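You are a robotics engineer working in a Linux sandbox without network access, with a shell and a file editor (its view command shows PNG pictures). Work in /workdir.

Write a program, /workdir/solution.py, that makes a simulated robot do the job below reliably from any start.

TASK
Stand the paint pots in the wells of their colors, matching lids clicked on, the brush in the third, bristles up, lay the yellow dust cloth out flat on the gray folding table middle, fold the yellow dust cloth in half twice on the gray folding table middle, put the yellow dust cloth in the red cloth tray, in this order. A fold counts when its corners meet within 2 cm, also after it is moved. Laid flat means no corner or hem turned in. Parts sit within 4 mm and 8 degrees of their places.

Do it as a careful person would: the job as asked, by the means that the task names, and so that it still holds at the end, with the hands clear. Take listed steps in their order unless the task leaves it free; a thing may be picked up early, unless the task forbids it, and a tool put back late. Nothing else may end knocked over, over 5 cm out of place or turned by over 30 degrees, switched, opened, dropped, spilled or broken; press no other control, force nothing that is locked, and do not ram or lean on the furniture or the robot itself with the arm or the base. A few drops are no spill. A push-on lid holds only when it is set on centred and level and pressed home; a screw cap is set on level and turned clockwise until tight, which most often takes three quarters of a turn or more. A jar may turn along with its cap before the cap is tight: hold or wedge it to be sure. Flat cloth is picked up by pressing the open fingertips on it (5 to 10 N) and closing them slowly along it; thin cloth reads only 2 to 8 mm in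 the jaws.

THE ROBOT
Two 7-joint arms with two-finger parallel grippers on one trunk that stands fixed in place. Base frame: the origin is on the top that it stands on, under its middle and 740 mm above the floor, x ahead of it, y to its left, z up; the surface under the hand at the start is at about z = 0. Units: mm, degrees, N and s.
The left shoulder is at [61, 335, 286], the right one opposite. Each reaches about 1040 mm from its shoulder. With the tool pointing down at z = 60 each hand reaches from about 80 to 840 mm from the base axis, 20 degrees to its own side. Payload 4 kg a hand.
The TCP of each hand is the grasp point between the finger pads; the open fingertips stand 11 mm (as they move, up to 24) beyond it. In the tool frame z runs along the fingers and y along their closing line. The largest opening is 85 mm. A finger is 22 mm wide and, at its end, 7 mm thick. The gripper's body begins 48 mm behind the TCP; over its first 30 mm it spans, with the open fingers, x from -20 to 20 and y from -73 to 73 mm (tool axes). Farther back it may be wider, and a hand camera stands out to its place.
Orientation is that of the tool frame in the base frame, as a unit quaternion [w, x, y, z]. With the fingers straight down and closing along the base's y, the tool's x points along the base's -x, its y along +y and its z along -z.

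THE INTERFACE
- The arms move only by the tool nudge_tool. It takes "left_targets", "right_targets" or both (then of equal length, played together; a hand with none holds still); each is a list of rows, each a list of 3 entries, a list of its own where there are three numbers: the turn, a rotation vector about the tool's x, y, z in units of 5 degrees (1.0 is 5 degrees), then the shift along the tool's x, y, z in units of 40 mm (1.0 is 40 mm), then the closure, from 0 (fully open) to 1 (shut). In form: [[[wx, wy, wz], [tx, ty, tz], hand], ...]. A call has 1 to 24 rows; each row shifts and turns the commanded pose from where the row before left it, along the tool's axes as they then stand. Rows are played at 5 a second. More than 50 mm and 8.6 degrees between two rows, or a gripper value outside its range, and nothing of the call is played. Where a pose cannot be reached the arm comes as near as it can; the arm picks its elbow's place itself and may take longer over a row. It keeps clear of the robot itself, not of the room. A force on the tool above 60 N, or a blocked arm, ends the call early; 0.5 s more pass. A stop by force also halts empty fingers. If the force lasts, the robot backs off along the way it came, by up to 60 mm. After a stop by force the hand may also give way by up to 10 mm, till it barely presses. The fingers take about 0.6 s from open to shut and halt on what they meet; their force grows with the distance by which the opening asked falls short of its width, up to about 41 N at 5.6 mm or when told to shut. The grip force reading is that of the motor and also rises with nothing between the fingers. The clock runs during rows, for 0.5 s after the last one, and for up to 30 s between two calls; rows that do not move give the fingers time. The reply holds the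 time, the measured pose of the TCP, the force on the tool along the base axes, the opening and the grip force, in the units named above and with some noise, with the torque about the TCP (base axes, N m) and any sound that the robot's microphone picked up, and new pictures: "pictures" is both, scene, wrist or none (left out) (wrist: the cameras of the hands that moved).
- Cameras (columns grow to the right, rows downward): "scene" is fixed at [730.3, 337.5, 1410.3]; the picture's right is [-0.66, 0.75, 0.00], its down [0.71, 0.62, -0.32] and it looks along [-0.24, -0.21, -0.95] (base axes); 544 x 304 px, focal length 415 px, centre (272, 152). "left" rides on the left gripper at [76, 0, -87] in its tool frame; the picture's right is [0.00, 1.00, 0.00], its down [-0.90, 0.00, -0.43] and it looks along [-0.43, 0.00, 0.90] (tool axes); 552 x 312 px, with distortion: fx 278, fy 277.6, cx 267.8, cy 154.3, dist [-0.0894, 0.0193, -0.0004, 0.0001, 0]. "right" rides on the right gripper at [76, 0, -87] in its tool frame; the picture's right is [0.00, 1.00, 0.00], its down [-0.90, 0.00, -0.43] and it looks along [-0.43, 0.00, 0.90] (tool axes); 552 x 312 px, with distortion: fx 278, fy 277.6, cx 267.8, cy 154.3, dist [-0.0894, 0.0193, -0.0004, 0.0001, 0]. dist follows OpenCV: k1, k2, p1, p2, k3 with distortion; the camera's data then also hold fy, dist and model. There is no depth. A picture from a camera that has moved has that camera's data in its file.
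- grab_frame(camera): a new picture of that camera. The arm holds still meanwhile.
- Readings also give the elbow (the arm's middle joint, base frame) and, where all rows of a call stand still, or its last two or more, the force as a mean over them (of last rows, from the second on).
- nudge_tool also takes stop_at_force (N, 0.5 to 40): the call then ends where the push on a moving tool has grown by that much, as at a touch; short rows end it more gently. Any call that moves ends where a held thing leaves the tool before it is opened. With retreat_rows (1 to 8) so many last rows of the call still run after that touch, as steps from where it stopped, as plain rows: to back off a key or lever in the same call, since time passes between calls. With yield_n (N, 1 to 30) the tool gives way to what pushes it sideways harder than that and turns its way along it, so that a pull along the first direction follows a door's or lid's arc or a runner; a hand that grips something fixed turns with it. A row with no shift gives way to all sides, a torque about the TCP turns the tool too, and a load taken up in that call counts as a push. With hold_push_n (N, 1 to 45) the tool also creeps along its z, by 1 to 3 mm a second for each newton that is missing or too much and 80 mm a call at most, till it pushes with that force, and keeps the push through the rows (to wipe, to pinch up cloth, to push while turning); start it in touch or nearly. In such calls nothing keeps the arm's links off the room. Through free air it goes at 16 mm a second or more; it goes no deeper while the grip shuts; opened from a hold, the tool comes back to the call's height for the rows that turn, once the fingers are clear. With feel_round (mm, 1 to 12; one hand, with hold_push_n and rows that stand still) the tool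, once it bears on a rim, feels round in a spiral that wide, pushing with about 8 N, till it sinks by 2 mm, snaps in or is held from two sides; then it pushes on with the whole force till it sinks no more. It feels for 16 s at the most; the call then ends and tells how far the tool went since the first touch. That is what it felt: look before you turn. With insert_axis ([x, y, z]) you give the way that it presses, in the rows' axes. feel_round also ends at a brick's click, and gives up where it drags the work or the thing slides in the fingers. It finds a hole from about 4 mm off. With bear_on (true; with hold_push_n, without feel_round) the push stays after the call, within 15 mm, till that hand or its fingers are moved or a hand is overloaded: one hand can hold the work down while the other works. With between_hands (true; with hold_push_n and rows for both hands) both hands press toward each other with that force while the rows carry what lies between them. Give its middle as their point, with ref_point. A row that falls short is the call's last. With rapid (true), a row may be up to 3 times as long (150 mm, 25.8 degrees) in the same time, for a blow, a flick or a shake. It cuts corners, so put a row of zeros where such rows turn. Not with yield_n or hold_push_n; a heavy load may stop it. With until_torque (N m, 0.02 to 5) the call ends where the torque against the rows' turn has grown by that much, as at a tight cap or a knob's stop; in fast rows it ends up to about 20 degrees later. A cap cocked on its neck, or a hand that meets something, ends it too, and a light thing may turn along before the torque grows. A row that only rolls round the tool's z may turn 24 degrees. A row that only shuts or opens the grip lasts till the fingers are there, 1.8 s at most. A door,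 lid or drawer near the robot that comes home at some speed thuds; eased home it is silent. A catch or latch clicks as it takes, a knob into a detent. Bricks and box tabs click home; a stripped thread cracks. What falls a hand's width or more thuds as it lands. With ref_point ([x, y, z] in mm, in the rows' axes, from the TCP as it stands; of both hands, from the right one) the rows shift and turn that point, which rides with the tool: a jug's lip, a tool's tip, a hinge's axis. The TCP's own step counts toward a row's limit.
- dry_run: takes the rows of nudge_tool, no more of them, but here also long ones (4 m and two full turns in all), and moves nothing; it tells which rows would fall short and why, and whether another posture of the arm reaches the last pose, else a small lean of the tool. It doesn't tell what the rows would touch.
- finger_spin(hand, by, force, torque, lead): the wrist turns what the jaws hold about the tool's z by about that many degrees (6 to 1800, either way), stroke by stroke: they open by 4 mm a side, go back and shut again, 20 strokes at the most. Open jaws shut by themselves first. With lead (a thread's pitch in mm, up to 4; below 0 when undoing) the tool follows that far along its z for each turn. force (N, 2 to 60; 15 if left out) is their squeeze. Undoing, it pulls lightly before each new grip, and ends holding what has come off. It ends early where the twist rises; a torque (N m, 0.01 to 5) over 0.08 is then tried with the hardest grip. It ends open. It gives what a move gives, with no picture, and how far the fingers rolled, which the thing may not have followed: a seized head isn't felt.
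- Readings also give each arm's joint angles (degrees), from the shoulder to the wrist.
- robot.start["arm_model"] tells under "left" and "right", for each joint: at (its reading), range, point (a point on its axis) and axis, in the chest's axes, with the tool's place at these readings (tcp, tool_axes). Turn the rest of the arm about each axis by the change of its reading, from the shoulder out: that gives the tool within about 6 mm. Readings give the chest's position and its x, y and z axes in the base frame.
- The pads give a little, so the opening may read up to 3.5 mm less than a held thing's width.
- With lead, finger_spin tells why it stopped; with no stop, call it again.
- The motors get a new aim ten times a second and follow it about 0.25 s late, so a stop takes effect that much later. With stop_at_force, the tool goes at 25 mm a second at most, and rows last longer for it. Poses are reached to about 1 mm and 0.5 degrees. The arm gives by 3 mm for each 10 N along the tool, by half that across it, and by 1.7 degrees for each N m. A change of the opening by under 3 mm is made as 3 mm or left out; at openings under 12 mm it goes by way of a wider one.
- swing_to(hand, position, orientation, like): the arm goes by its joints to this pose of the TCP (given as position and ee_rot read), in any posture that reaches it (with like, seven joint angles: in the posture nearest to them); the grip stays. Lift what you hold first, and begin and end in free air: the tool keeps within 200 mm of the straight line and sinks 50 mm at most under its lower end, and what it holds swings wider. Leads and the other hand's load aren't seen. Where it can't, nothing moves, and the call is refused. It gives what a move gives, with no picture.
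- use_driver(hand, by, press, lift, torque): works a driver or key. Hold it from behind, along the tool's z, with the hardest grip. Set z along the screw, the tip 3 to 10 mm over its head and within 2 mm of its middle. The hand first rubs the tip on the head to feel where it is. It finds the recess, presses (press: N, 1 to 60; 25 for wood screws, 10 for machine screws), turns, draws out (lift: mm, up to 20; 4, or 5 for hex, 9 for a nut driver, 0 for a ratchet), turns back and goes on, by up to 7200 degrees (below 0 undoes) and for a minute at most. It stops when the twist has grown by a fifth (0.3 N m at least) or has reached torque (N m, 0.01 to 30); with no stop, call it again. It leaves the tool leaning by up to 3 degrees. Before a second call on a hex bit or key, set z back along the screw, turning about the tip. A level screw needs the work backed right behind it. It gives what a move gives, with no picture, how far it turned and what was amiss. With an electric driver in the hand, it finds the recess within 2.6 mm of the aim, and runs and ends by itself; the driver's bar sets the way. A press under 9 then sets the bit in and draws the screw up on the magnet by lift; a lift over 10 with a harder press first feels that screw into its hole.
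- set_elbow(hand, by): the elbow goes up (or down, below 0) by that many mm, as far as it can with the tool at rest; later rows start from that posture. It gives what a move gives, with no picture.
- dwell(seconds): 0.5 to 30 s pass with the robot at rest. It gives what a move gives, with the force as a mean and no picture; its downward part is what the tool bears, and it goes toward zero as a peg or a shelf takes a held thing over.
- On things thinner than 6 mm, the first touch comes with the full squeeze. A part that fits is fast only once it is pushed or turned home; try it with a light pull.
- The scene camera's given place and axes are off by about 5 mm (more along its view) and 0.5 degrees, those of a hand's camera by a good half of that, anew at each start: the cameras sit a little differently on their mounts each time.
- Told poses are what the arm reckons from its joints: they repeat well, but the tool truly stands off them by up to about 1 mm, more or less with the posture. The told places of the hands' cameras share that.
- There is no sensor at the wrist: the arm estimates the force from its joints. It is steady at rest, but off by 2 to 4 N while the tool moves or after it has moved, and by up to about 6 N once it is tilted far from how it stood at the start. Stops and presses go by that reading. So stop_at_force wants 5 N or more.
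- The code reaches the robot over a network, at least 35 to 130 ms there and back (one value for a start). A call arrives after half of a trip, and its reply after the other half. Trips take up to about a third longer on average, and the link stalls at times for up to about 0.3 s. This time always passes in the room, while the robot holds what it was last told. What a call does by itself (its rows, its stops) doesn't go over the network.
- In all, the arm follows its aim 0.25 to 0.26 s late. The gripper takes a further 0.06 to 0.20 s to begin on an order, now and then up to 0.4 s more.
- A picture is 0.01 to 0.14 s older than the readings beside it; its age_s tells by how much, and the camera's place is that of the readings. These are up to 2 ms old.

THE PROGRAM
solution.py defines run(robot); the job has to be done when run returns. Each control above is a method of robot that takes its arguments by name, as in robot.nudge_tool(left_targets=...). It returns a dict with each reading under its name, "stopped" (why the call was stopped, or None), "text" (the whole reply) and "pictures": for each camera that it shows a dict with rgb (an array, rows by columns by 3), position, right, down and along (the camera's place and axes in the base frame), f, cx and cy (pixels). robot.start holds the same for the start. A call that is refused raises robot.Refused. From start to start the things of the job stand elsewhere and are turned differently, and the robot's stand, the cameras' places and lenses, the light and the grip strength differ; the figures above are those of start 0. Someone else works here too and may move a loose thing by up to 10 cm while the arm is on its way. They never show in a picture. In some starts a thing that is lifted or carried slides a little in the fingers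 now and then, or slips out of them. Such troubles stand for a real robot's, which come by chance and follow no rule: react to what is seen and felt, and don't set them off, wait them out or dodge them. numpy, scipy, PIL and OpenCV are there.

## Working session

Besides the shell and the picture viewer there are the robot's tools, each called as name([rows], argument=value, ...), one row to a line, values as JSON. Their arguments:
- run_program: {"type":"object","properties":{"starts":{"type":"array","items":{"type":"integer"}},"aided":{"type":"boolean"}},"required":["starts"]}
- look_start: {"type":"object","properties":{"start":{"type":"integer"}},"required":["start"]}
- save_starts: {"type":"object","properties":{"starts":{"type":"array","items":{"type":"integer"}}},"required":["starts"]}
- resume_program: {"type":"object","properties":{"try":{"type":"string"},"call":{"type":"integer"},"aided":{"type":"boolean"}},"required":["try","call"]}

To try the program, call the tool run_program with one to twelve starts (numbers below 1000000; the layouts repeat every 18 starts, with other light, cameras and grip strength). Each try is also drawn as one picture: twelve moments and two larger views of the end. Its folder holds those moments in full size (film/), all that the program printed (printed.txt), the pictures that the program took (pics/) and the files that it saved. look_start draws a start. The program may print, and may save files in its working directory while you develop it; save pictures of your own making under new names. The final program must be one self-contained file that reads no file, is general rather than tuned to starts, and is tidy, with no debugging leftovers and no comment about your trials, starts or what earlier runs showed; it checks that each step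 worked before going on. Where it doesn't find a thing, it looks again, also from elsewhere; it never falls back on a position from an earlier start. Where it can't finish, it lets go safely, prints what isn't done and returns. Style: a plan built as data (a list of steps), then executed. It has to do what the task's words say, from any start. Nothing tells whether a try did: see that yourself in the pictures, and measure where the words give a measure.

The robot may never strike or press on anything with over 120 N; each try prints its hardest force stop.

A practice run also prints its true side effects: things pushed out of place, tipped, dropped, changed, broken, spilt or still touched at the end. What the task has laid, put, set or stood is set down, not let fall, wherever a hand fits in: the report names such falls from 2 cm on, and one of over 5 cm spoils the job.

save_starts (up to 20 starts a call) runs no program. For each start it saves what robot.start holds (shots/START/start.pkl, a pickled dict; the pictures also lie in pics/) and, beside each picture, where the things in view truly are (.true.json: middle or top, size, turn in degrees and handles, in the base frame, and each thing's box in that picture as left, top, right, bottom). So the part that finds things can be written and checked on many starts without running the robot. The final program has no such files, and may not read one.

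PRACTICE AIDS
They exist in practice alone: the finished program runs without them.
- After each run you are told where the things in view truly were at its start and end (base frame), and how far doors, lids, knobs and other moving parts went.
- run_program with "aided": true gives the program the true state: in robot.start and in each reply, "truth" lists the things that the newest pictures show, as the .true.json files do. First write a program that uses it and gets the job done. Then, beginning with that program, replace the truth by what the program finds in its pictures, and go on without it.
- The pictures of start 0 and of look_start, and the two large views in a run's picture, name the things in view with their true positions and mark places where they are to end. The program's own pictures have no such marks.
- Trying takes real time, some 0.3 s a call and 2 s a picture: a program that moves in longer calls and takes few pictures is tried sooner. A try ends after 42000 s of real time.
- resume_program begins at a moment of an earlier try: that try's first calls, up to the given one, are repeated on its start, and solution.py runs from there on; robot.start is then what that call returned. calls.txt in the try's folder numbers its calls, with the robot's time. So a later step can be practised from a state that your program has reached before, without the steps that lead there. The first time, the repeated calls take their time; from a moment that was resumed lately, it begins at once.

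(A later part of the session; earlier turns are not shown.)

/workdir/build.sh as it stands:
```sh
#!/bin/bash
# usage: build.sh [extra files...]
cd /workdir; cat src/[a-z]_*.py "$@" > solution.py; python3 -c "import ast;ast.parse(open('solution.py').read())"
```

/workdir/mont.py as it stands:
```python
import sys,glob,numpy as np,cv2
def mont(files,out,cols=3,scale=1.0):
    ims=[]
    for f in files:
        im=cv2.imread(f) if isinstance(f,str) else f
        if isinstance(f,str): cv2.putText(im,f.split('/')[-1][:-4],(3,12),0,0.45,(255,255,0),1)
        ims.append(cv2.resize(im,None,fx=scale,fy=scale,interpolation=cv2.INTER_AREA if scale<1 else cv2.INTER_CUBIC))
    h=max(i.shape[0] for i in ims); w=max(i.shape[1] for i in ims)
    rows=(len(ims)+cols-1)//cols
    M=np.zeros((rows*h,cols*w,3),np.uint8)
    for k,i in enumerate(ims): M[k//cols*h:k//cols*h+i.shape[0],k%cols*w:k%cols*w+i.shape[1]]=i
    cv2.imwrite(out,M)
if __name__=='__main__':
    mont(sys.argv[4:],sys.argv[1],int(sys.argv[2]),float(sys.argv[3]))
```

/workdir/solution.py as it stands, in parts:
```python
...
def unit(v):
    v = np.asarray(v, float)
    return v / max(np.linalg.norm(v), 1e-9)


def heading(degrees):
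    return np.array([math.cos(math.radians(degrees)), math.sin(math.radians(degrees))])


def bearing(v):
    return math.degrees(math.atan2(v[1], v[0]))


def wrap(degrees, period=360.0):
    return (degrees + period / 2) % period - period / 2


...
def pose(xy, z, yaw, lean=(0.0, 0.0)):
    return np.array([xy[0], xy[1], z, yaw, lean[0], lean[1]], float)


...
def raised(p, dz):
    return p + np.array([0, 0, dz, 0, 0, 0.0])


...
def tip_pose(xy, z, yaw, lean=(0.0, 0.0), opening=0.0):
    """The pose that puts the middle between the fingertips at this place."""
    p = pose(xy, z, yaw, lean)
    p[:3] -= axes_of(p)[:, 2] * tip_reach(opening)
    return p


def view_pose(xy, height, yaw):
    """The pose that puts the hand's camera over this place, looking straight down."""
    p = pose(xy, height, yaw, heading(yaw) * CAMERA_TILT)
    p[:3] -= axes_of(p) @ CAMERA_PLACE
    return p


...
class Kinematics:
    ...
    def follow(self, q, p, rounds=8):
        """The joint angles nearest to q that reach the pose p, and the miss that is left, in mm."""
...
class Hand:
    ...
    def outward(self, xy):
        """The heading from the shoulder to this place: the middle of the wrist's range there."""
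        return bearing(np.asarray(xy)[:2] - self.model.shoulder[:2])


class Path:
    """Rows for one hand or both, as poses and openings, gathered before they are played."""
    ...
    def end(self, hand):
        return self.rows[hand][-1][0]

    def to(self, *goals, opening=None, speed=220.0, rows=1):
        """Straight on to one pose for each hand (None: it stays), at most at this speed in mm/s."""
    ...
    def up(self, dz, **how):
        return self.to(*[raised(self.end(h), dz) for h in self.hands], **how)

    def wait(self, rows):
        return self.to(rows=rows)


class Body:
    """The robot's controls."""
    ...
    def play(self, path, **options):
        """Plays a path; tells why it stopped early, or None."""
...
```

run_program(starts=[0,12,10,5], aided=true)

```text
start 0: the program ran to its end; ended at 30 s after 16 calls; force stops 0; side effects: none; picture: runs/004_start0/film.png
truly, at the start (base frame, mm): cream paint pot middle [584.0, 293.0, 25.0], turned 178.0 degrees; green paint pot middle [469.0, 229.0, 25.0], turned 10.0 degrees; stubby touch-up brush middle [456.0, 111.0, 46.0], turned -176.0 degrees; cream pot lid middle [551.0, 454.0, 7.0], turned -146.0 degrees; green pot lid middle [432.0, 329.0, 7.0], turned -97.0 degrees; yellow dust cloth middle [228.0, 26.0, 18.0], its own corners [[260.0, 78.0, 1.0], [122.0, 89.0, 7.0], [182.0, -81.0, 1.0], [369.0, -51.0, 1.0]], 33% lying open; gray folding table middle top [200.0, 100.0, 0.0], turned 180.0 degrees; red cloth tray inside top [512.0, -107.0, 4.0], turned -164.0 degrees; red cloth tray middle [512.0, -107.0, 15.0], turned -164.0 degrees; pot holder middle [600.0, 134.0, 11.0], turned 180.0 degrees
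truly, at the end (base frame, mm): cream paint pot middle [584.0, 293.0, 25.0], turned 178.0 degrees; green paint pot middle [469.0, 229.0, 25.0], turned 10.0 degrees; stubby touch-up brush middle [456.0, 111.0, 46.0], turned -176.0 degrees; cream pot lid middle [551.0, 454.0, 7.0], turned -146.0 degrees; green pot lid middle [432.0, 329.0, 7.0], turned -97.0 degrees; yellow dust cloth middle [249.0, 27.0, 19.0], its own corners [[262.0, 77.0, 1.0], [67.0, -17.0, 1.0], [281.0, -40.0, 1.0], [421.0, 62.0, 1.0]], 38% lying open; gray folding table middle top [200.0, 100.0, 0.0], turned 180.0 degrees; red cloth tray inside top [516.0, -107.0, 4.0], turned -165.0 degrees; red cloth tray middle [516.0, -107.0, 15.0], turned -165.0 degrees
rce on the tool changed by as much as was asked; the commanded pose now lies on the row's line, as far along as the tool got
     r [350.4 -40.   23.9  61.5   0.1   0.1] err [0.7 0.5 8.6 0.1 0.1 0.1] F [-1.1 -0.3  2.3] w 40.8 q [ 45.  39.  -0. 114.   0.  27.  16.] dq [-0. -1. -0. -0.  0.  1. -0.]
     TEXT ["stopped in row 4 (right hand): the force on the tool changed by as much as was asked; the commanded pose now lies on the row's line, as far along as the tool got"]
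[10.7] rows 4 real 16.1 {'hold_push_n': 7} 
     r [350.5 -39.9  23.6  61.5   0.    0.2] err [ 0.1  0.1 -0.3  0.  -0.1  0.1] F [-1.3 -0.8  6.1] w 40.8 q [ 44.  39.  -0. 114.   0.  27.  17.] dq [-0.  0. -0. -0. -0. -0.  0.]
[16.1] rows 10 real 65.9 {'hold_push_n': 7} 
     r [350.6 -39.4  25.6  61.5   0.2  -0.1] err [ 0.1  0.5  2.   0.   0.2 -0.3] F [-0.9 -0.9  6.6] w 2.0 q [ 45.  39.  -0. 113.   1.  28.  16.] dq [ 1. -0.  0. -0.  0.  0. -0.]
[17.4] rows 3 real 15.3  
     r [350.7 -40.   83.1  61.5   0.1  -0.2] err [ 0.1 -0.6 -2.5 -0.  -0.1 -0.1] F [1.  0.  0.6] w 2.0 q [ 45.  32.  -0. 111.   1.  37.  16.] dq [-0.  0. -0.  0.  0. -0. -0.]
[21.8] rows 18 real 49.3  
     l [298.9 420.2 250.7  90.1   0.1 -54.8] err [-1.1  0.2  0.7  0.1  0.1  0.2] F [-0.9 -1.5 -0.7] w 85.2 q [-34.  30.  31. 109. -33. 100. -10.] dq [-0. -0. -0.  0.  0. -0. -0.]
     r [280.6  58.2 466.8  61.6  -0.1   0.2] err [ 0.6 -1.8 -3.2  0.2 -0.1  0.2] F [ 0.5  0.2 -0.4] w 2.0 q [ 57.  21.  -5.  52.   2. 108.   0.] dq [-2. -0. -3.  1.  1. -1. -0.]
{'name': 'yellow dust cloth', 'centre': [276.0, 49.0, 250.0], 'corners': [[357.0, 51.0, 157.0], [261.0, 129.0, 139.0], [244.0, -21.0, 236.0], [339.0, -18.0, 207.0]], 'top_z': 458.0, 'own_corners': [[357.0, 51.0, 157.0], [218.0, 38.0, 56.0], [244.0, -15.0, 220.0], [281.0, 58.0, 443.0]], 'lies_open': 0.15}
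[25.7] rows 15 real 40.8  
     r [400.5  60.   36.7  61.4  -0.    0.3] err [ 0.5  0.  -3.3  0.1 -0.   0.3] F [ 0.3 -0.2  0.1] w 2.0 q [48. 46. -1. 91.  1. 43. 12.] dq [ 1.  0.  1.  0. -1. -1.  1.]
[29.5] rows 12 real 21.6  
     r [227.8   7.2 307.   45.1  18.   18.4] err [-0.2 -0.8 -1.8  0.1 -0.   0.3] F [-0.6  0.  -0.1] w 40.4 q [ 69.  -5.  -4. 117.  15.  46. -36.] dq [-3. -0. -3.  1. -1. -1.  1.]
{'name': 'yellow dust cloth', 'centre': [249.0, 27.0, 19.0], 'corners': [[405.0, 36.0, 6.0], [405.0, 84.0, 4.0], [82.0, 12.0, 1.0], [67.0, -17.0, 1.0]], 'top_z': 60.0, 'own_corners': [[262.0, 77.0, 1.0], [67.0, -17.0, 1.0], [281.0, -40.0, 1.0], [421.0, 62.0, 1.0]], 'lies_open': 0.38}

start 12: the program ran to its end; ended at 31 s after 16 calls; force stops 0; side effects: none; picture: runs/004_start12/film.png
truly, at the start (base frame, mm): cream paint pot middle [630.0, 234.0, 25.0], turned -31.0 degrees; green paint pot middle [548.0, 400.0, 25.0], turned 113.0 degrees; stubby touch-up brush middle [502.0, 121.0, 46.0], turned -142.0 degrees; cream pot lid middle [675.0, 363.0, 7.0], turned 12.0 degrees; green pot lid middle [458.0, 334.0, 7.0], turned 153.0 degrees; yellow dust cloth middle [278.0, 47.0, 18.0], its own corners [[327.0, 94.0, 1.0], [197.0, 115.0, 1.0], [180.0, -45.0, 2.0], [403.0, -5.0, 1.0]], 34% lying open; gray folding table middle top [250.0, 100.0, 0.0], turned -180.0 degrees; red cloth tray inside top [587.0, -51.0, 4.0], turned -162.0 degrees; red cloth tray middle [587.0, -51.0, 15.0], turned -162.0 degrees; pot holder middle [650.0, 134.0, 11.0], turned -180.0 degrees
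truly, at the end (base frame, mm): cream paint pot middle [630.0, 234.0, 25.0], turned -31.0 degrees; green paint pot middle [548.0, 400.0, 25.0], turned 113.0 degrees; stubby touch-up brush middle [502.0, 121.0, 46.0], turned -142.0 degrees; cream pot lid middle [675.0, 363.0, 7.0], turned 12.0 degrees; green pot lid middle [458.0, 334.0, 7.0], turned 153.0 degrees; yellow dust cloth middle [236.0, -5.0, 14.0], its own corners [[242.0, 47.0, 1.0], [46.0, -47.0, 1.0], [307.0, 26.0, 1.0], [420.0, 51.0, 1.0]], 46% lying open; gray folding table middle top [250.0, 100.0, 0.0], turned -180.0 degrees; red cloth tray inside top [587.0, -51.0, 4.0], turned -162.0 degrees
he tool changed by as much as was asked; the commanded pose now lies on the row's line, as far along as the tool got
     r [382.8   3.7  24.2  67.3  -0.2  -0.1] err [ 0.1  0.3  8.9 -0.1 -0.2 -0.1] F [-2.   0.   2.5] w 40.8 q [ 46.  43.  -0. 102.   0.  35.  22.] dq [-0. -1. -0. -0. -0.  2. -0.]
     TEXT ["stopped in row 4 (right hand): the force on the tool changed by as much as was asked; the commanded pose now lies on the row's line, as far along as the tool got"]
[10.6] rows 4 real 15.6 {'hold_push_n': 7} 
     r [383.1   3.9  23.8  67.3  -0.3  -0. ] err [ 0.3  0.2 -0.4  0.  -0.1  0.1] F [-2.1 -1.   7.2] w 40.8 q [ 46.  43.  -0. 102.   0.  35.  22.] dq [-0.  0. -0.  0. -0. -0.  0.]
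[18.4] rows 10 real 98.2 {'hold_push_n': 7} 
     r [383.8   4.1  25.8  67.2   0.    0.2] err [ 0.7  0.2  2.  -0.2  0.3  0.2] F [-0.8 -1.1  6.8] w 4.1 q [ 46.  43.  -0. 103.   0.  34.  22.] dq [ 0. -0.  0.  0.  0. -0. -0.]
[19.7] rows 3 real 14.6  
     r [383.5   3.9  83.5  67.2  -0.1   0.1] err [-0.3 -0.2 -2.3 -0.  -0.1 -0.1] F [-2.7  0.6 -2.1] w 1.9 q [ 45.  37.  -0. 101.   0.  43.  21.] dq [-0.  0. -0. -0.  0. -0. -0.]
[24.0] rows 18 real 45.6  
     l [299.9 420.1 250.2  90.1  -0.1 -55.1] err [-0.1  0.1  0.2  0.1 -0.1 -0.1] F [ 1.3  1.4 -2.1] w 85.3 q [-37.  30.  26. 108. -32.  99. -13.] dq [-0. -0. -0. -0.  0.  0. -0.]
     r [279.6  60.3 465.9  67.8  -0.3  -0.2] err [-0.4  0.3 -4.1  0.4 -0.3 -0.2] F [-0.7 -0.9  0.4] w 1.9 q [ 59.  21.  -2.  51.   1. 108.   7.] dq [ 0.  0.  0.  1. -0. -0.  0.]
{'name': 'yellow dust cloth', 'centre': [267.0, 43.0, 250.0], 'corners': [[348.0, 47.0, 148.0], [270.0, 126.0, 129.0], [206.0, 41.0, 56.0], [288.0, -48.0, 197.0]], 'top_z': 457.0, 'own_corners': [[348.0, 47.0, 148.0], [206.0, 41.0, 56.0], [344.0, 64.0, 228.0], [281.0, 60.0, 441.0]], 'lies_open': 0.17}
[27.8] rows 15 real 35.0  
     r [399.7  59.8  36.2  67.6  -0.1  -0.1] err [-0.3 -0.2 -3.8  0.2 -0.1 -0.1] F [-0.3 -0.8 -1.5] w 1.9 q [48. 46. -1. 91.  1. 43. 18.] dq [-1.  0. -1. -0.  1. -0. -1.]
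[31.1] rows 12 real 13.6  
     r [228.2   7.6 306.3  45.2  17.8  18. ] err [ 0.2 -0.4 -2.5  0.2 -0.3 -0. ] F [ 2.   0.7 -0.8] w 40.5 q [ 70.  -5.  -3. 117.  15.  46. -36.] dq [-3.  0. -2.  0. -1. -1.  1.]
{'name': 'yellow dust cloth', 'centre': [236.0, -5.0, 14.0], 'corners': [[367.0, -54.0, 14.0], [420.0, 51.0, 1.0], [55.0, -33.0, 1.0], [84.0, -78.0, 1.0]], 'top_z': 56.0, 'own_corners': [[242.0, 47.0, 1.0], [46.0, -47.0, 1.0], [307.0, 26.0, 1.0], [420.0, 51.0, 1.0]], 'lies_open': 0.46}

start 10: the program ran to its end; ended at 28 s after 16 calls; force stops 0; side effects: none; picture: runs/004_start10/film.png
truly, at the start (base frame, mm): cream paint pot middle [742.0, 256.0, 25.0], turned 121.0 degrees; green paint pot middle [640.0, 369.0, 25.0], turned 179.0 degrees; stubby touch-up brush middle [531.0, 38.0, 46.0], turned 158.0 degrees; cream pot lid middle [381.0, 368.0, 7.0], turned -70.0 degrees; green pot lid middle [498.0, 163.0, 7.0], turned -157.0 degrees; yellow dust cloth middle [259.0, 56.0, 22.0], its own corners [[262.0, 132.0, 1.0], [138.0, 107.0, 14.0], [199.0, -33.0, 1.0], [410.0, 22.0, 1.0]], 32% lying open; gray folding table middle top [250.0, 100.0, 0.0], turned -180.0 degrees; red cloth tray inside top [580.0, -134.0, 4.0], turned -176.0 degrees; red cloth tray middle [580.0, -134.0, 15.0], turned -176.0 degrees; pot holder middle [650.0, 134.0, 11.0], turned -180.0 degrees
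truly, at the end (base frame, mm): cream paint pot middle [742.0, 256.0, 25.0], turned 121.0 degrees; green paint pot middle [640.0, 369.0, 25.0], turned 179.0 degrees; stubby touch-up brush middle [531.0, 38.0, 46.0], turned 158.0 degrees; cream pot lid middle [381.0, 368.0, 7.0], turned -70.0 degrees; green pot lid middle [498.0, 163.0, 7.0], turned -157.0 degrees; yellow dust cloth middle [253.0, 12.0, 17.0], its own corners [[240.0, 84.0, 1.0], [71.0, -9.0, 1.0], [293.0, 42.0, 1.0], [429.0, 56.0, 1.0]], 44% lying open; gray folding table middle top [250.0, 100.0, 0.0], turned -180.0 degrees; red cloth tray inside top [580.0, -134.0, 4.0], turned -176.0 degrees
changed by as much as was asked; the commanded pose now lies on the row's line, as far along as the tool got
     r [389.4  27.1  24.2  77.2  -0.2   0. ] err [ 0.9  0.3  8.9 -0.1 -0.2  0. ] F [-0.3 -1.3  0.7] w 39.6 q [ 39.  46. -13.  98.  15.  38.  17.] dq [-0. -1. -0. -0. -0.  1.  0.]
     TEXT ["stopped in row 4 (right hand): the force on the tool changed by as much as was asked; the commanded pose now lies on the row's line, as far along as the tool got"]
[10.6] rows 4 real 15.6 {'hold_push_n': 7} 
     r [389.6  27.2  23.9  77.2  -0.1   0.3] err [ 0.2  0.1 -0.3  0.   0.1  0.2] F [ 0.4 -2.   7.2] w 40.0 q [ 39.  46. -13.  98.  15.  38.  17.] dq [-0. -0. -0.  0.  0. -0. -0.]
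[14.1] rows 10 real 43.0 {'hold_push_n': 7} 
     r [389.5  28.4  25.9  77.1   0.2   0.3] err [-0.1  1.2  2.  -0.1  0.3  0.1] F [-1.5 -1.5  6.9] w 2.3 q [ 39.  46. -13.  98.  15.  38.  17.] dq [ 0. -0.  0. -0.  0.  0. -0.]
[15.3] rows 3 real 15.2  
     r [388.7  26.7  81.6  77.    0.    0.2] err [-0.8 -1.7 -4.3 -0.1 -0.2 -0.1] F [-0.9 -0.8 -1. ] w 2.3 q [ 38.  40. -15.  96.  14.  46.  18.] dq [ 0.  0.  0.  0.  0. -0. -0.]
[19.6] rows 18 real 49.7  
     l [299.8 419.9 250.5  90.    0.  -55.1] err [-0.2 -0.1  0.5  0.   0.  -0.1] F [-1.  -2.7 -1.9] w 85.1 q [-70.  31. -21. 107. -23.  88. -32.] dq [ 0. -0.  1.  0. -0.  0.  1.]
     r [280.2  60.2 465.2  77.7  -0.3  -0.2] err [ 0.2  0.2 -4.8  0.3 -0.3 -0.2] F [ 0.5 -2.1  0.7] w 2.3 q [ 49.  22. -21.  51.   8. 108.  11.] dq [-0.  0. -0.  1.  0. -0.  0.]
{'name': 'yellow dust cloth', 'centre': [276.0, 41.0, 255.0], 'corners': [[372.0, 104.0, 168.0], [266.0, 109.0, 143.0], [231.0, -14.0, 109.0], [310.0, -52.0, 201.0]], 'top_z': 453.0, 'own_corners': [[372.0, 104.0, 168.0], [220.0, 24.0, 58.0], [292.0, 62.0, 223.0], [286.0, 52.0, 430.0]], 'lies_open': 0.16}
[24.0] rows 15 real 47.8  
     r [399.8  58.3  36.3  77.7  -0.2  -0.1] err [-0.2 -1.7 -3.7  0.3 -0.2 -0.1] F [-1.2 -1.7  0.1] w 2.3 q [ 40.  48. -15.  91.  15.  44.  16.] dq [-1.  0. -1.  0.  1. -0. -0.]
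[28.4] rows 12 real 20.1  
     r [228.7   7.1 305.2  45.   17.6  17.8] err [ 0.7 -0.9 -3.6  0.  -0.4 -0.2] F [-1.  -1.1 -0.8] w 40.3 q [ 54.  -4. -17. 117.  13.  46. -33.] dq [-1.  0. -1.  0. -1. -0.  1.]
{'name': 'yellow dust cloth', 'centre': [253.0, 12.0, 17.0], 'corners': [[372.0, -39.0, 7.0], [395.0, 85.0, 3.0], [81.0, 4.0, 1.0], [107.0, -43.0, 1.0]], 'top_z': 68.0, 'own_corners': [[240.0, 84.0, 1.0], [71.0, -9.0, 1.0], [293.0, 42.0, 1.0], [429.0, 56.0, 1.0]], 'lies_open': 0.44}

start 5: the program ran to its end; ended at 27 s after 16 calls; force stops 0; side effects: none; picture: runs/004_start5/film.png
truly, at the start (base frame, mm): cream paint pot middle [645.0, 364.0, 25.0], turned 3.0 degrees; green paint pot middle [636.0, 174.0, 25.0], turned -71.0 degrees; stubby touch-up brush middle [504.0, 130.0, 46.0], turned -176.0 degrees; cream pot lid middle [628.0, 258.0, 7.0], turned -178.0 degrees; green pot lid middle [415.0, 322.0, 7.0], turned 129.0 degrees; yellow dust cloth middle [239.0, -48.0, 25.0], its own corners [[271.0, 24.0, 1.0], [135.0, -8.0, 1.0], [191.0, -119.0, 2.0], [361.0, -88.0, 1.0]], 26% lying open; gray folding table middle top [250.0, 50.0, 0.0], turned 180.0 degrees; red cloth tray inside top [621.0, -118.0, 4.0], turned -156.0 degrees; red cloth tray middle [621.0, -118.0, 15.0], turned -156.0 degrees; pot holder middle [650.0, 84.0, 11.0], turned 180.0 degrees
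truly, at the end (base frame, mm): cream paint pot middle [645.0, 364.0, 25.0], turned 3.0 degrees; green paint pot middle [636.0, 174.0, 25.0], turned -71.0 degrees; stubby touch-up brush middle [504.0, 130.0, 46.0], turned -176.0 degrees; cream pot lid middle [628.0, 258.0, 7.0], turned -178.0 degrees; green pot lid middle [415.0, 322.0, 7.0], turned 129.0 degrees; yellow dust cloth middle [242.0, -16.0, 12.0], its own corners [[279.0, 29.0, 1.0], [54.0, -64.0, 2.0], [225.0, 12.0, 9.0], [414.0, 58.0, 1.0]], 44% lying open; gray folding table middle top [250.0, 50.0, 0.0], turned 180.0 degrees; red cloth tray inside top [621.0, -118.0, 4.0], turned -156.0 degrees
changed by as much as was asked; the commanded pose now lies on the row's line, as far along as the tool got
     r [340.9 -81.1  24.   71.8   0.1   0.1] err [ 0.8  0.   8.7 -0.1  0.1  0.1] F [-0.3 -1.2  3. ] w 40.4 q [ 27.  39. -20. 120.  30.  26.   2.] dq [-1. -1. -1. -0. -1.  1.  1.]
     TEXT ["stopped in row 4 (right hand): the force on the tool changed by as much as was asked; the commanded pose now lies on the row's line, as far along as the tool got"]
[10.3] rows 4 real 17.5 {'hold_push_n': 7} 
     r [340.7 -80.9  23.6  71.8  -0.1   0.1] err [-0.2  0.2 -0.4  0.  -0.2  0. ] F [ 0.1 -2.5  8.4] w 40.8 q [ 27.  39. -20. 120.  30.  26.   2.] dq [-0.  0. -0. -0. -0.  0.  0.]
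[13.8] rows 10 real 43.2 {'hold_push_n': 7} 
     r [340.4 -80.5  25.4  72.    0.1   0.1] err [-0.3  0.4  1.8  0.3  0.2 -0. ] F [ 0.2 -0.1  6.4] w 1.9 q [ 27.  39. -20. 120.  30.  26.   2.] dq [ 0. -0.  0.  0.  0.  0.  0.]
[15.2] rows 3 real 13.9  
     r [340.5 -81.2  83.3  72.    0.    0. ] err [ 0.1 -0.7 -2.1 -0.  -0.1 -0.1] F [ 0.2 -0.4 -1.4] w 1.9 q [ 22.  32. -27. 117.  24.  36.   7.] dq [ 0.  0.  0.  0.  0. -0.  0.]
[19.4] rows 18 real 48.1  
     l [300.2 420.6 249.6  90.1  -0.1 -54.9] err [ 0.2  0.6 -0.4  0.1 -0.1  0.1] F [-2.4  1.2  2.2] w 85.2 q [-33.  31.  31. 108. -33. 101. -11.] dq [-0. -0. -1. -0.  0. -0. -1.]
     r [280.8  60.2 466.5  71.9   0.2  -0. ] err [ 0.8  0.2 -3.5  0.1  0.2 -0. ] F [ 0.8 -0.8 -0.1] w 1.9 q [ 42.  24. -36.  50.  15. 109.   1.] dq [ 0. -0.  1.  1. -1. -1.  1.]
{'name': 'yellow dust cloth', 'centre': [272.0, 39.0, 252.0], 'corners': [[346.0, 67.0, 148.0], [250.0, 126.0, 133.0], [227.0, 3.0, 140.0], [329.0, -41.0, 209.0]], 'top_z': 458.0, 'own_corners': [[346.0, 67.0, 148.0], [220.0, 24.0, 58.0], [314.0, 68.0, 229.0], [281.0, 60.0, 442.0]], 'lies_open': 0.16}
[23.0] rows 15 real 38.6  
     r [401.2  59.8  37.4  71.8   0.1   0.1] err [ 1.2 -0.2 -2.6 -0.1  0.1  0.1] F [ 0.7 -0.7  0.2] w 1.9 q [ 34.  49. -25.  90.  26.  46.   2.] dq [-0.  0. -0.  0.  0. -0. -0.]
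[26.7] rows 12 real 16.4  
     r [228.4   8.3 306.8  45.   18.3  17.8] err [ 0.4  0.3 -2.  -0.   0.2 -0.2] F [ 1.5 -1.1 -0.6] w 40.4 q [ 39.  -5. -31. 116.  12.  45. -32.] dq [ 1.  0.  1.  0.  1. -0. -1.]
{'name': 'yellow dust cloth', 'centre': [242.0, -16.0, 12.0], 'corners': [[379.0, -35.0, 12.0], [414.0, 58.0, 1.0], [77.0, -19.0, 1.0], [54.0, -64.0, 2.0]], 'top_z': 46.0, 'own_corners': [[279.0, 29.0, 1.0], [54.0, -64.0, 2.0], [225.0, 12.0, 9.0], [414.0, 58.0, 1.0]], 'lies_open': 0.44}
```

```bash
cd /workdir; ls runs
```

```text
002_start0
003_start0
004_start0
004_start10
004_start12
004_start5
```

```bash
cd /workdir; python3 mont.py v/a.png 4 0.75 $(ls runs/004_start0/pics/0*.png runs/004_start10/pics/0*.png| grep -v 000_) $(ls runs/004_start5/pics/0*.png | tail -3 | grep -v 013) $(ls runs/004_start12/pics/0*.png | tail -3|grep -v 013); head -12 runs/004_start0/printed.txt | cut -c1-220
```

```text
[503.  494.3 257.2 180.    0.    0. ] [375.9  -9.2 336.4 179.9  -0.1   0. ] [[260.  78.   1.]
 [122.  89.   7.]
 [182. -81.   1.]
 [369. -51.   1.]]
[5.2] rows 23 real 17.7  
     l [399.  400.6 280.4  -0.1  -0.1   0. ] err [-1.   0.6  0.4 -0.1 -0.1  0. ] F [ 0.5  0.5 -0.6] w 85.2 q [ -2.   7.  11. 104.  -1.  69.  14.] dq [-0. -0. -0. -0.  0.  0.  0.]
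     r [206.    3.7 308.1  45.1  18.3  18.1] err [ 0.  -0.3 -0.7  0.1  0.2  0. ] F [ 0.7 -0.7 -0.2] w 85.2 q [ 63.  -6. -13. 118.  16.  47. -40.] dq [-4. -0. -4.  0. -0. -0.  0.]
[7.8] rows 9 real 9.8  
     r [349.8 -40.9  31.5  61.7   0.   -0.3] err [ 0.1 -0.4  1.2  0.3  0.  -0.3] F [-1.4  0.4 -2.7] w 42.4 q [ 45.  38.   0. 113.   0.  29.  16.] dq [ 0. -0.  0. -0. -0.  0.  0.]
[9.2] rows 4 real 16.3 {'stop_at_force': 6} stopped in row 4 (right hand): the force on the tool changed by as much as was asked; the commanded pose now lies on the row's line, as far along as the tool got
     r [350.4 -40.   23.9  61.5   0.1   0.1] err [0.7 0.5 8.6 0.1 0.1 0.1] F [-1.1 -0.3  2.3] w 40.8 q [ 45.  39.  -0. 114.   0.  27.  16.] dq [-0. -1. -0. -0.  0.  1. -0.]
     TEXT ["stopped in row 4 (right hand): the force on the tool changed by as much as was asked; the commanded pose now lies on the row's line, as far along as the tool got"]
```

View /workdir/v/a.png

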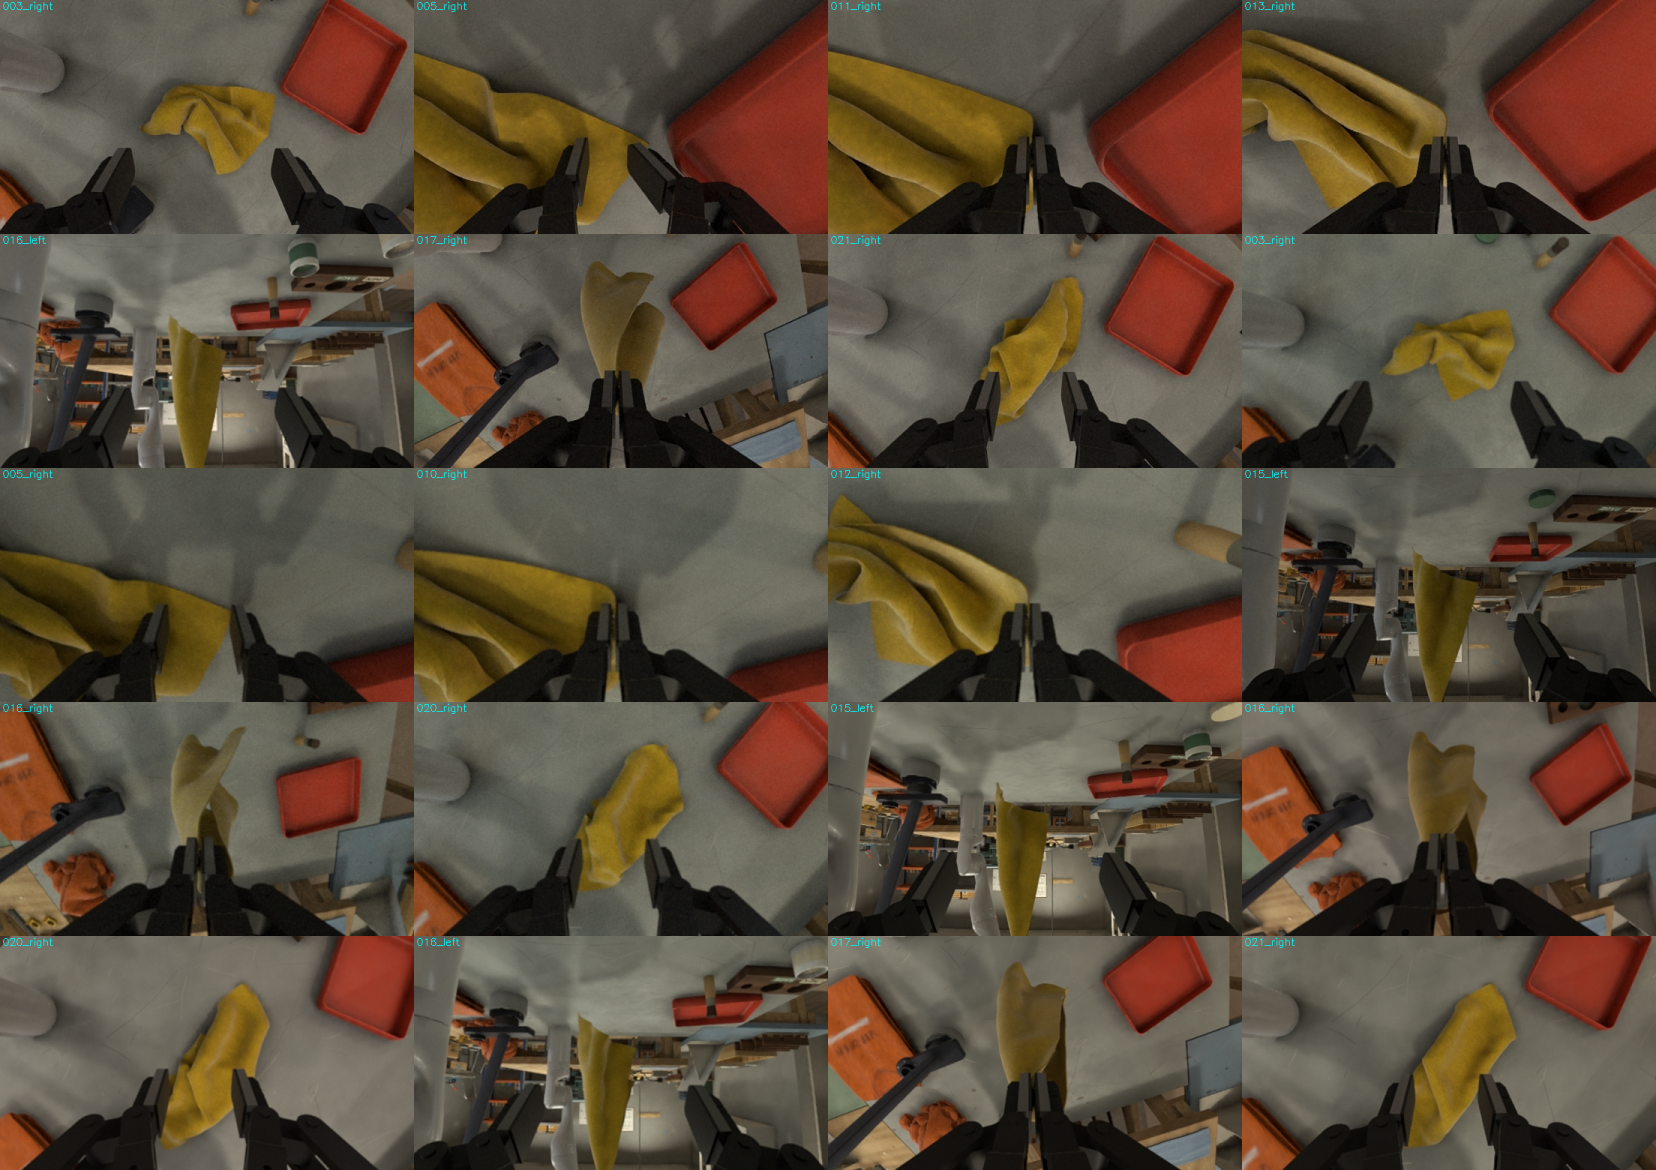

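```bash
cd /workdir
cat > src/dev.py <<'E'

# ---------------------------------------------------------------- DEV
import pickle, time, os
np.set_printoptions(precision=1, suppress=True, linewidth=200)
_play = Body.play
START = int(os.getcwd().split('start')[-1].split('_')[0]) if 'start' in os.getcwd().split('/')[-1] else -1
def log(*a):
    with open('log.txt', 'a') as f: print(*a, file=f)
def _logged(self, path, **o):
    t = time.time(); want = {h: path.end(h) for h in path.hands}
    r = _play(self, path, **o)
    log(f"[{self.reply['clock']:.1f}] rows {len(path.rows[path.hands[0]])-1} real {time.time()-t:.1f} {o or ''} {(r or '')[:110]}")
    for h in path.hands:
        log('    ', h.side[0], h.pose, 'err', h.pose - want[h], 'F', h.force, 'w', h.opening, 'q', np.degrees(h.joints).round().astype(int))
    extra = [l for l in self.reply['text'].split('\n') if not l.startswith(('left', 'right', 'chest', 'clock', 'stopped'))]
    if extra: log('     TEXT', extra)
    return r
Body.play = _logged
SHOTS = []
def truth(body, camera='scene', tag=''):
    r = body.robot.grab_frame(camera=camera)
    T = {t['name']: t for t in r.get('truth', [])}
    SHOTS.append(dict(tag=tag, camera=camera, pic=r['pictures'][camera], truth=T, opening={h.side: h.opening for h in body.hands}))
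    pickle.dump(SHOTS, open('shots.pkl', 'wb'))
    c = T.get('yellow dust cloth')
    if c: log('CLOTH', tag, c['own_corners'], 'open', c['lies_open'], 'top', c['top_z'])
    return T
def corners(body, camera='scene', tag=''):
    return np.array(truth(body, camera, tag)['yellow dust cloth']['own_corners'])
E
cat > src/x1.py <<'E'
def pinch(b, hands, spots, yaws, opening=40):
    g = [tip_pose(xy, 4, yaw, opening=opening) for xy, yaw in zip(spots, yaws)]
    b.play(Path(*hands).to(*[raised(p, 110) for p in g], opening=opening).to(*[raised(p, 15) for p in g]).to(*g, rows=2))
    b.play(Path(*hands).wait(4), hold_push_n=7)
    b.play(Path(*hands).to(opening=14, rows=3).to(opening=0), hold_push_n=7)
    for h in hands: h.aim[2] -= 2.1

def run(robot):
    b = Body(robot); L, R = b.hands
    T = {t['name']: t for t in robot.start['truth']}
    C = np.array(T['yellow dust cloth']['own_corners']); c = np.array(T['yellow dust cloth']['centre'])
    mid = np.array(T['pot holder']['centre'][:2]) - (400, 34)
    b.play(Path(L, R).to(view_pose((470, 320), 560, 0), view_pose((330, -60), 560, 45)))
    truth(b, 'left', 'survey'); truth(b, 'right', 'survey')
    b.play(Path(L, R).to(view_pose((470, 420), 460, -30), view_pose(c[:2] - heading(45) * 40, 400, 45)))
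    truth(b, 'left', 'survey2'); truth(b, 'right', 'top')
    hands = (L, R); ks = (3, 2); spots = []; yaws = []; inward = []
    for h, k in zip(hands, ks):
        d = unit(c[:2] - C[k, :2]); xy = C[k, :2] + d * 20
        o = h.outward(xy) - (30 if h is L else 40)
        yaws.append(o + wrap(bearing(d) + 90 - o, 180)); spots.append(xy); inward.append(bearing(d))
    b.play(Path(L, R).to(pose((430, 150), 250, yaws[0]), pose((200, -120), 250, yaws[1])))
    pinch(b, hands, spots, yaws)
    y0 = mid[1] - 50
    # final yaw: inward points to the centre of the flat cloth
    fin = [yaws[0] + wrap(-135 - inward[0]), yaws[1] + wrap(135 - inward[1])]
    log('yaws', yaws, fin)
    half = np.linalg.norm(spots[0] - spots[1]) / 2
    p = Path(L, R).up(120, speed=150).to(pose((230, y0 + half), 380, fin[0]), pose((230, y0 - half), 380, fin[1]))
    b.play(p)
    b.play(Path(L, R).to(pose((230, y0 + 115), 380, fin[0]), pose((230, y0 - 115), 380, fin[1])))
    b.play(Path(L, R).to(pose((230, y0 + 160), 380, fin[0]), pose((230, y0 - 160), 380, fin[1]), speed=25), stop_at_force=6)
    span = np.linalg.norm(L.pose[:2] - R.pose[:2]); log('SPAN', span)
    truth(b, 'scene', 'hang'); truth(b, 'left', 'hang')
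    half = span / 2 - 5
    far = 350
    at = lambda x, z: (pose((x, y0 + half), z + 24, fin[0]), pose((x, y0 - half), z + 24, fin[1]))
    p = Path(L, R).to(*at(far - 285, 330)).wait(3).to(*at(far - 275, 285), speed=150).to(*at(far - 40, 30), speed=150).to(*at(far - 12, 3), speed=80)
    b.play(p)
    truth(b, 'scene', 'laid')
    b.play(Path(L, R).to(opening=44, rows=2).up(60, speed=120).to(pose((400, 350), 300, 0), view_pose((200 - 30, y0 - 30), 480, 45), opening=85))
    C = corners(b, 'right', 'flat')
    print(C.tolist(), span)
E
./build.sh src/dev.py src/x1.py
```

```text
(no output)
```

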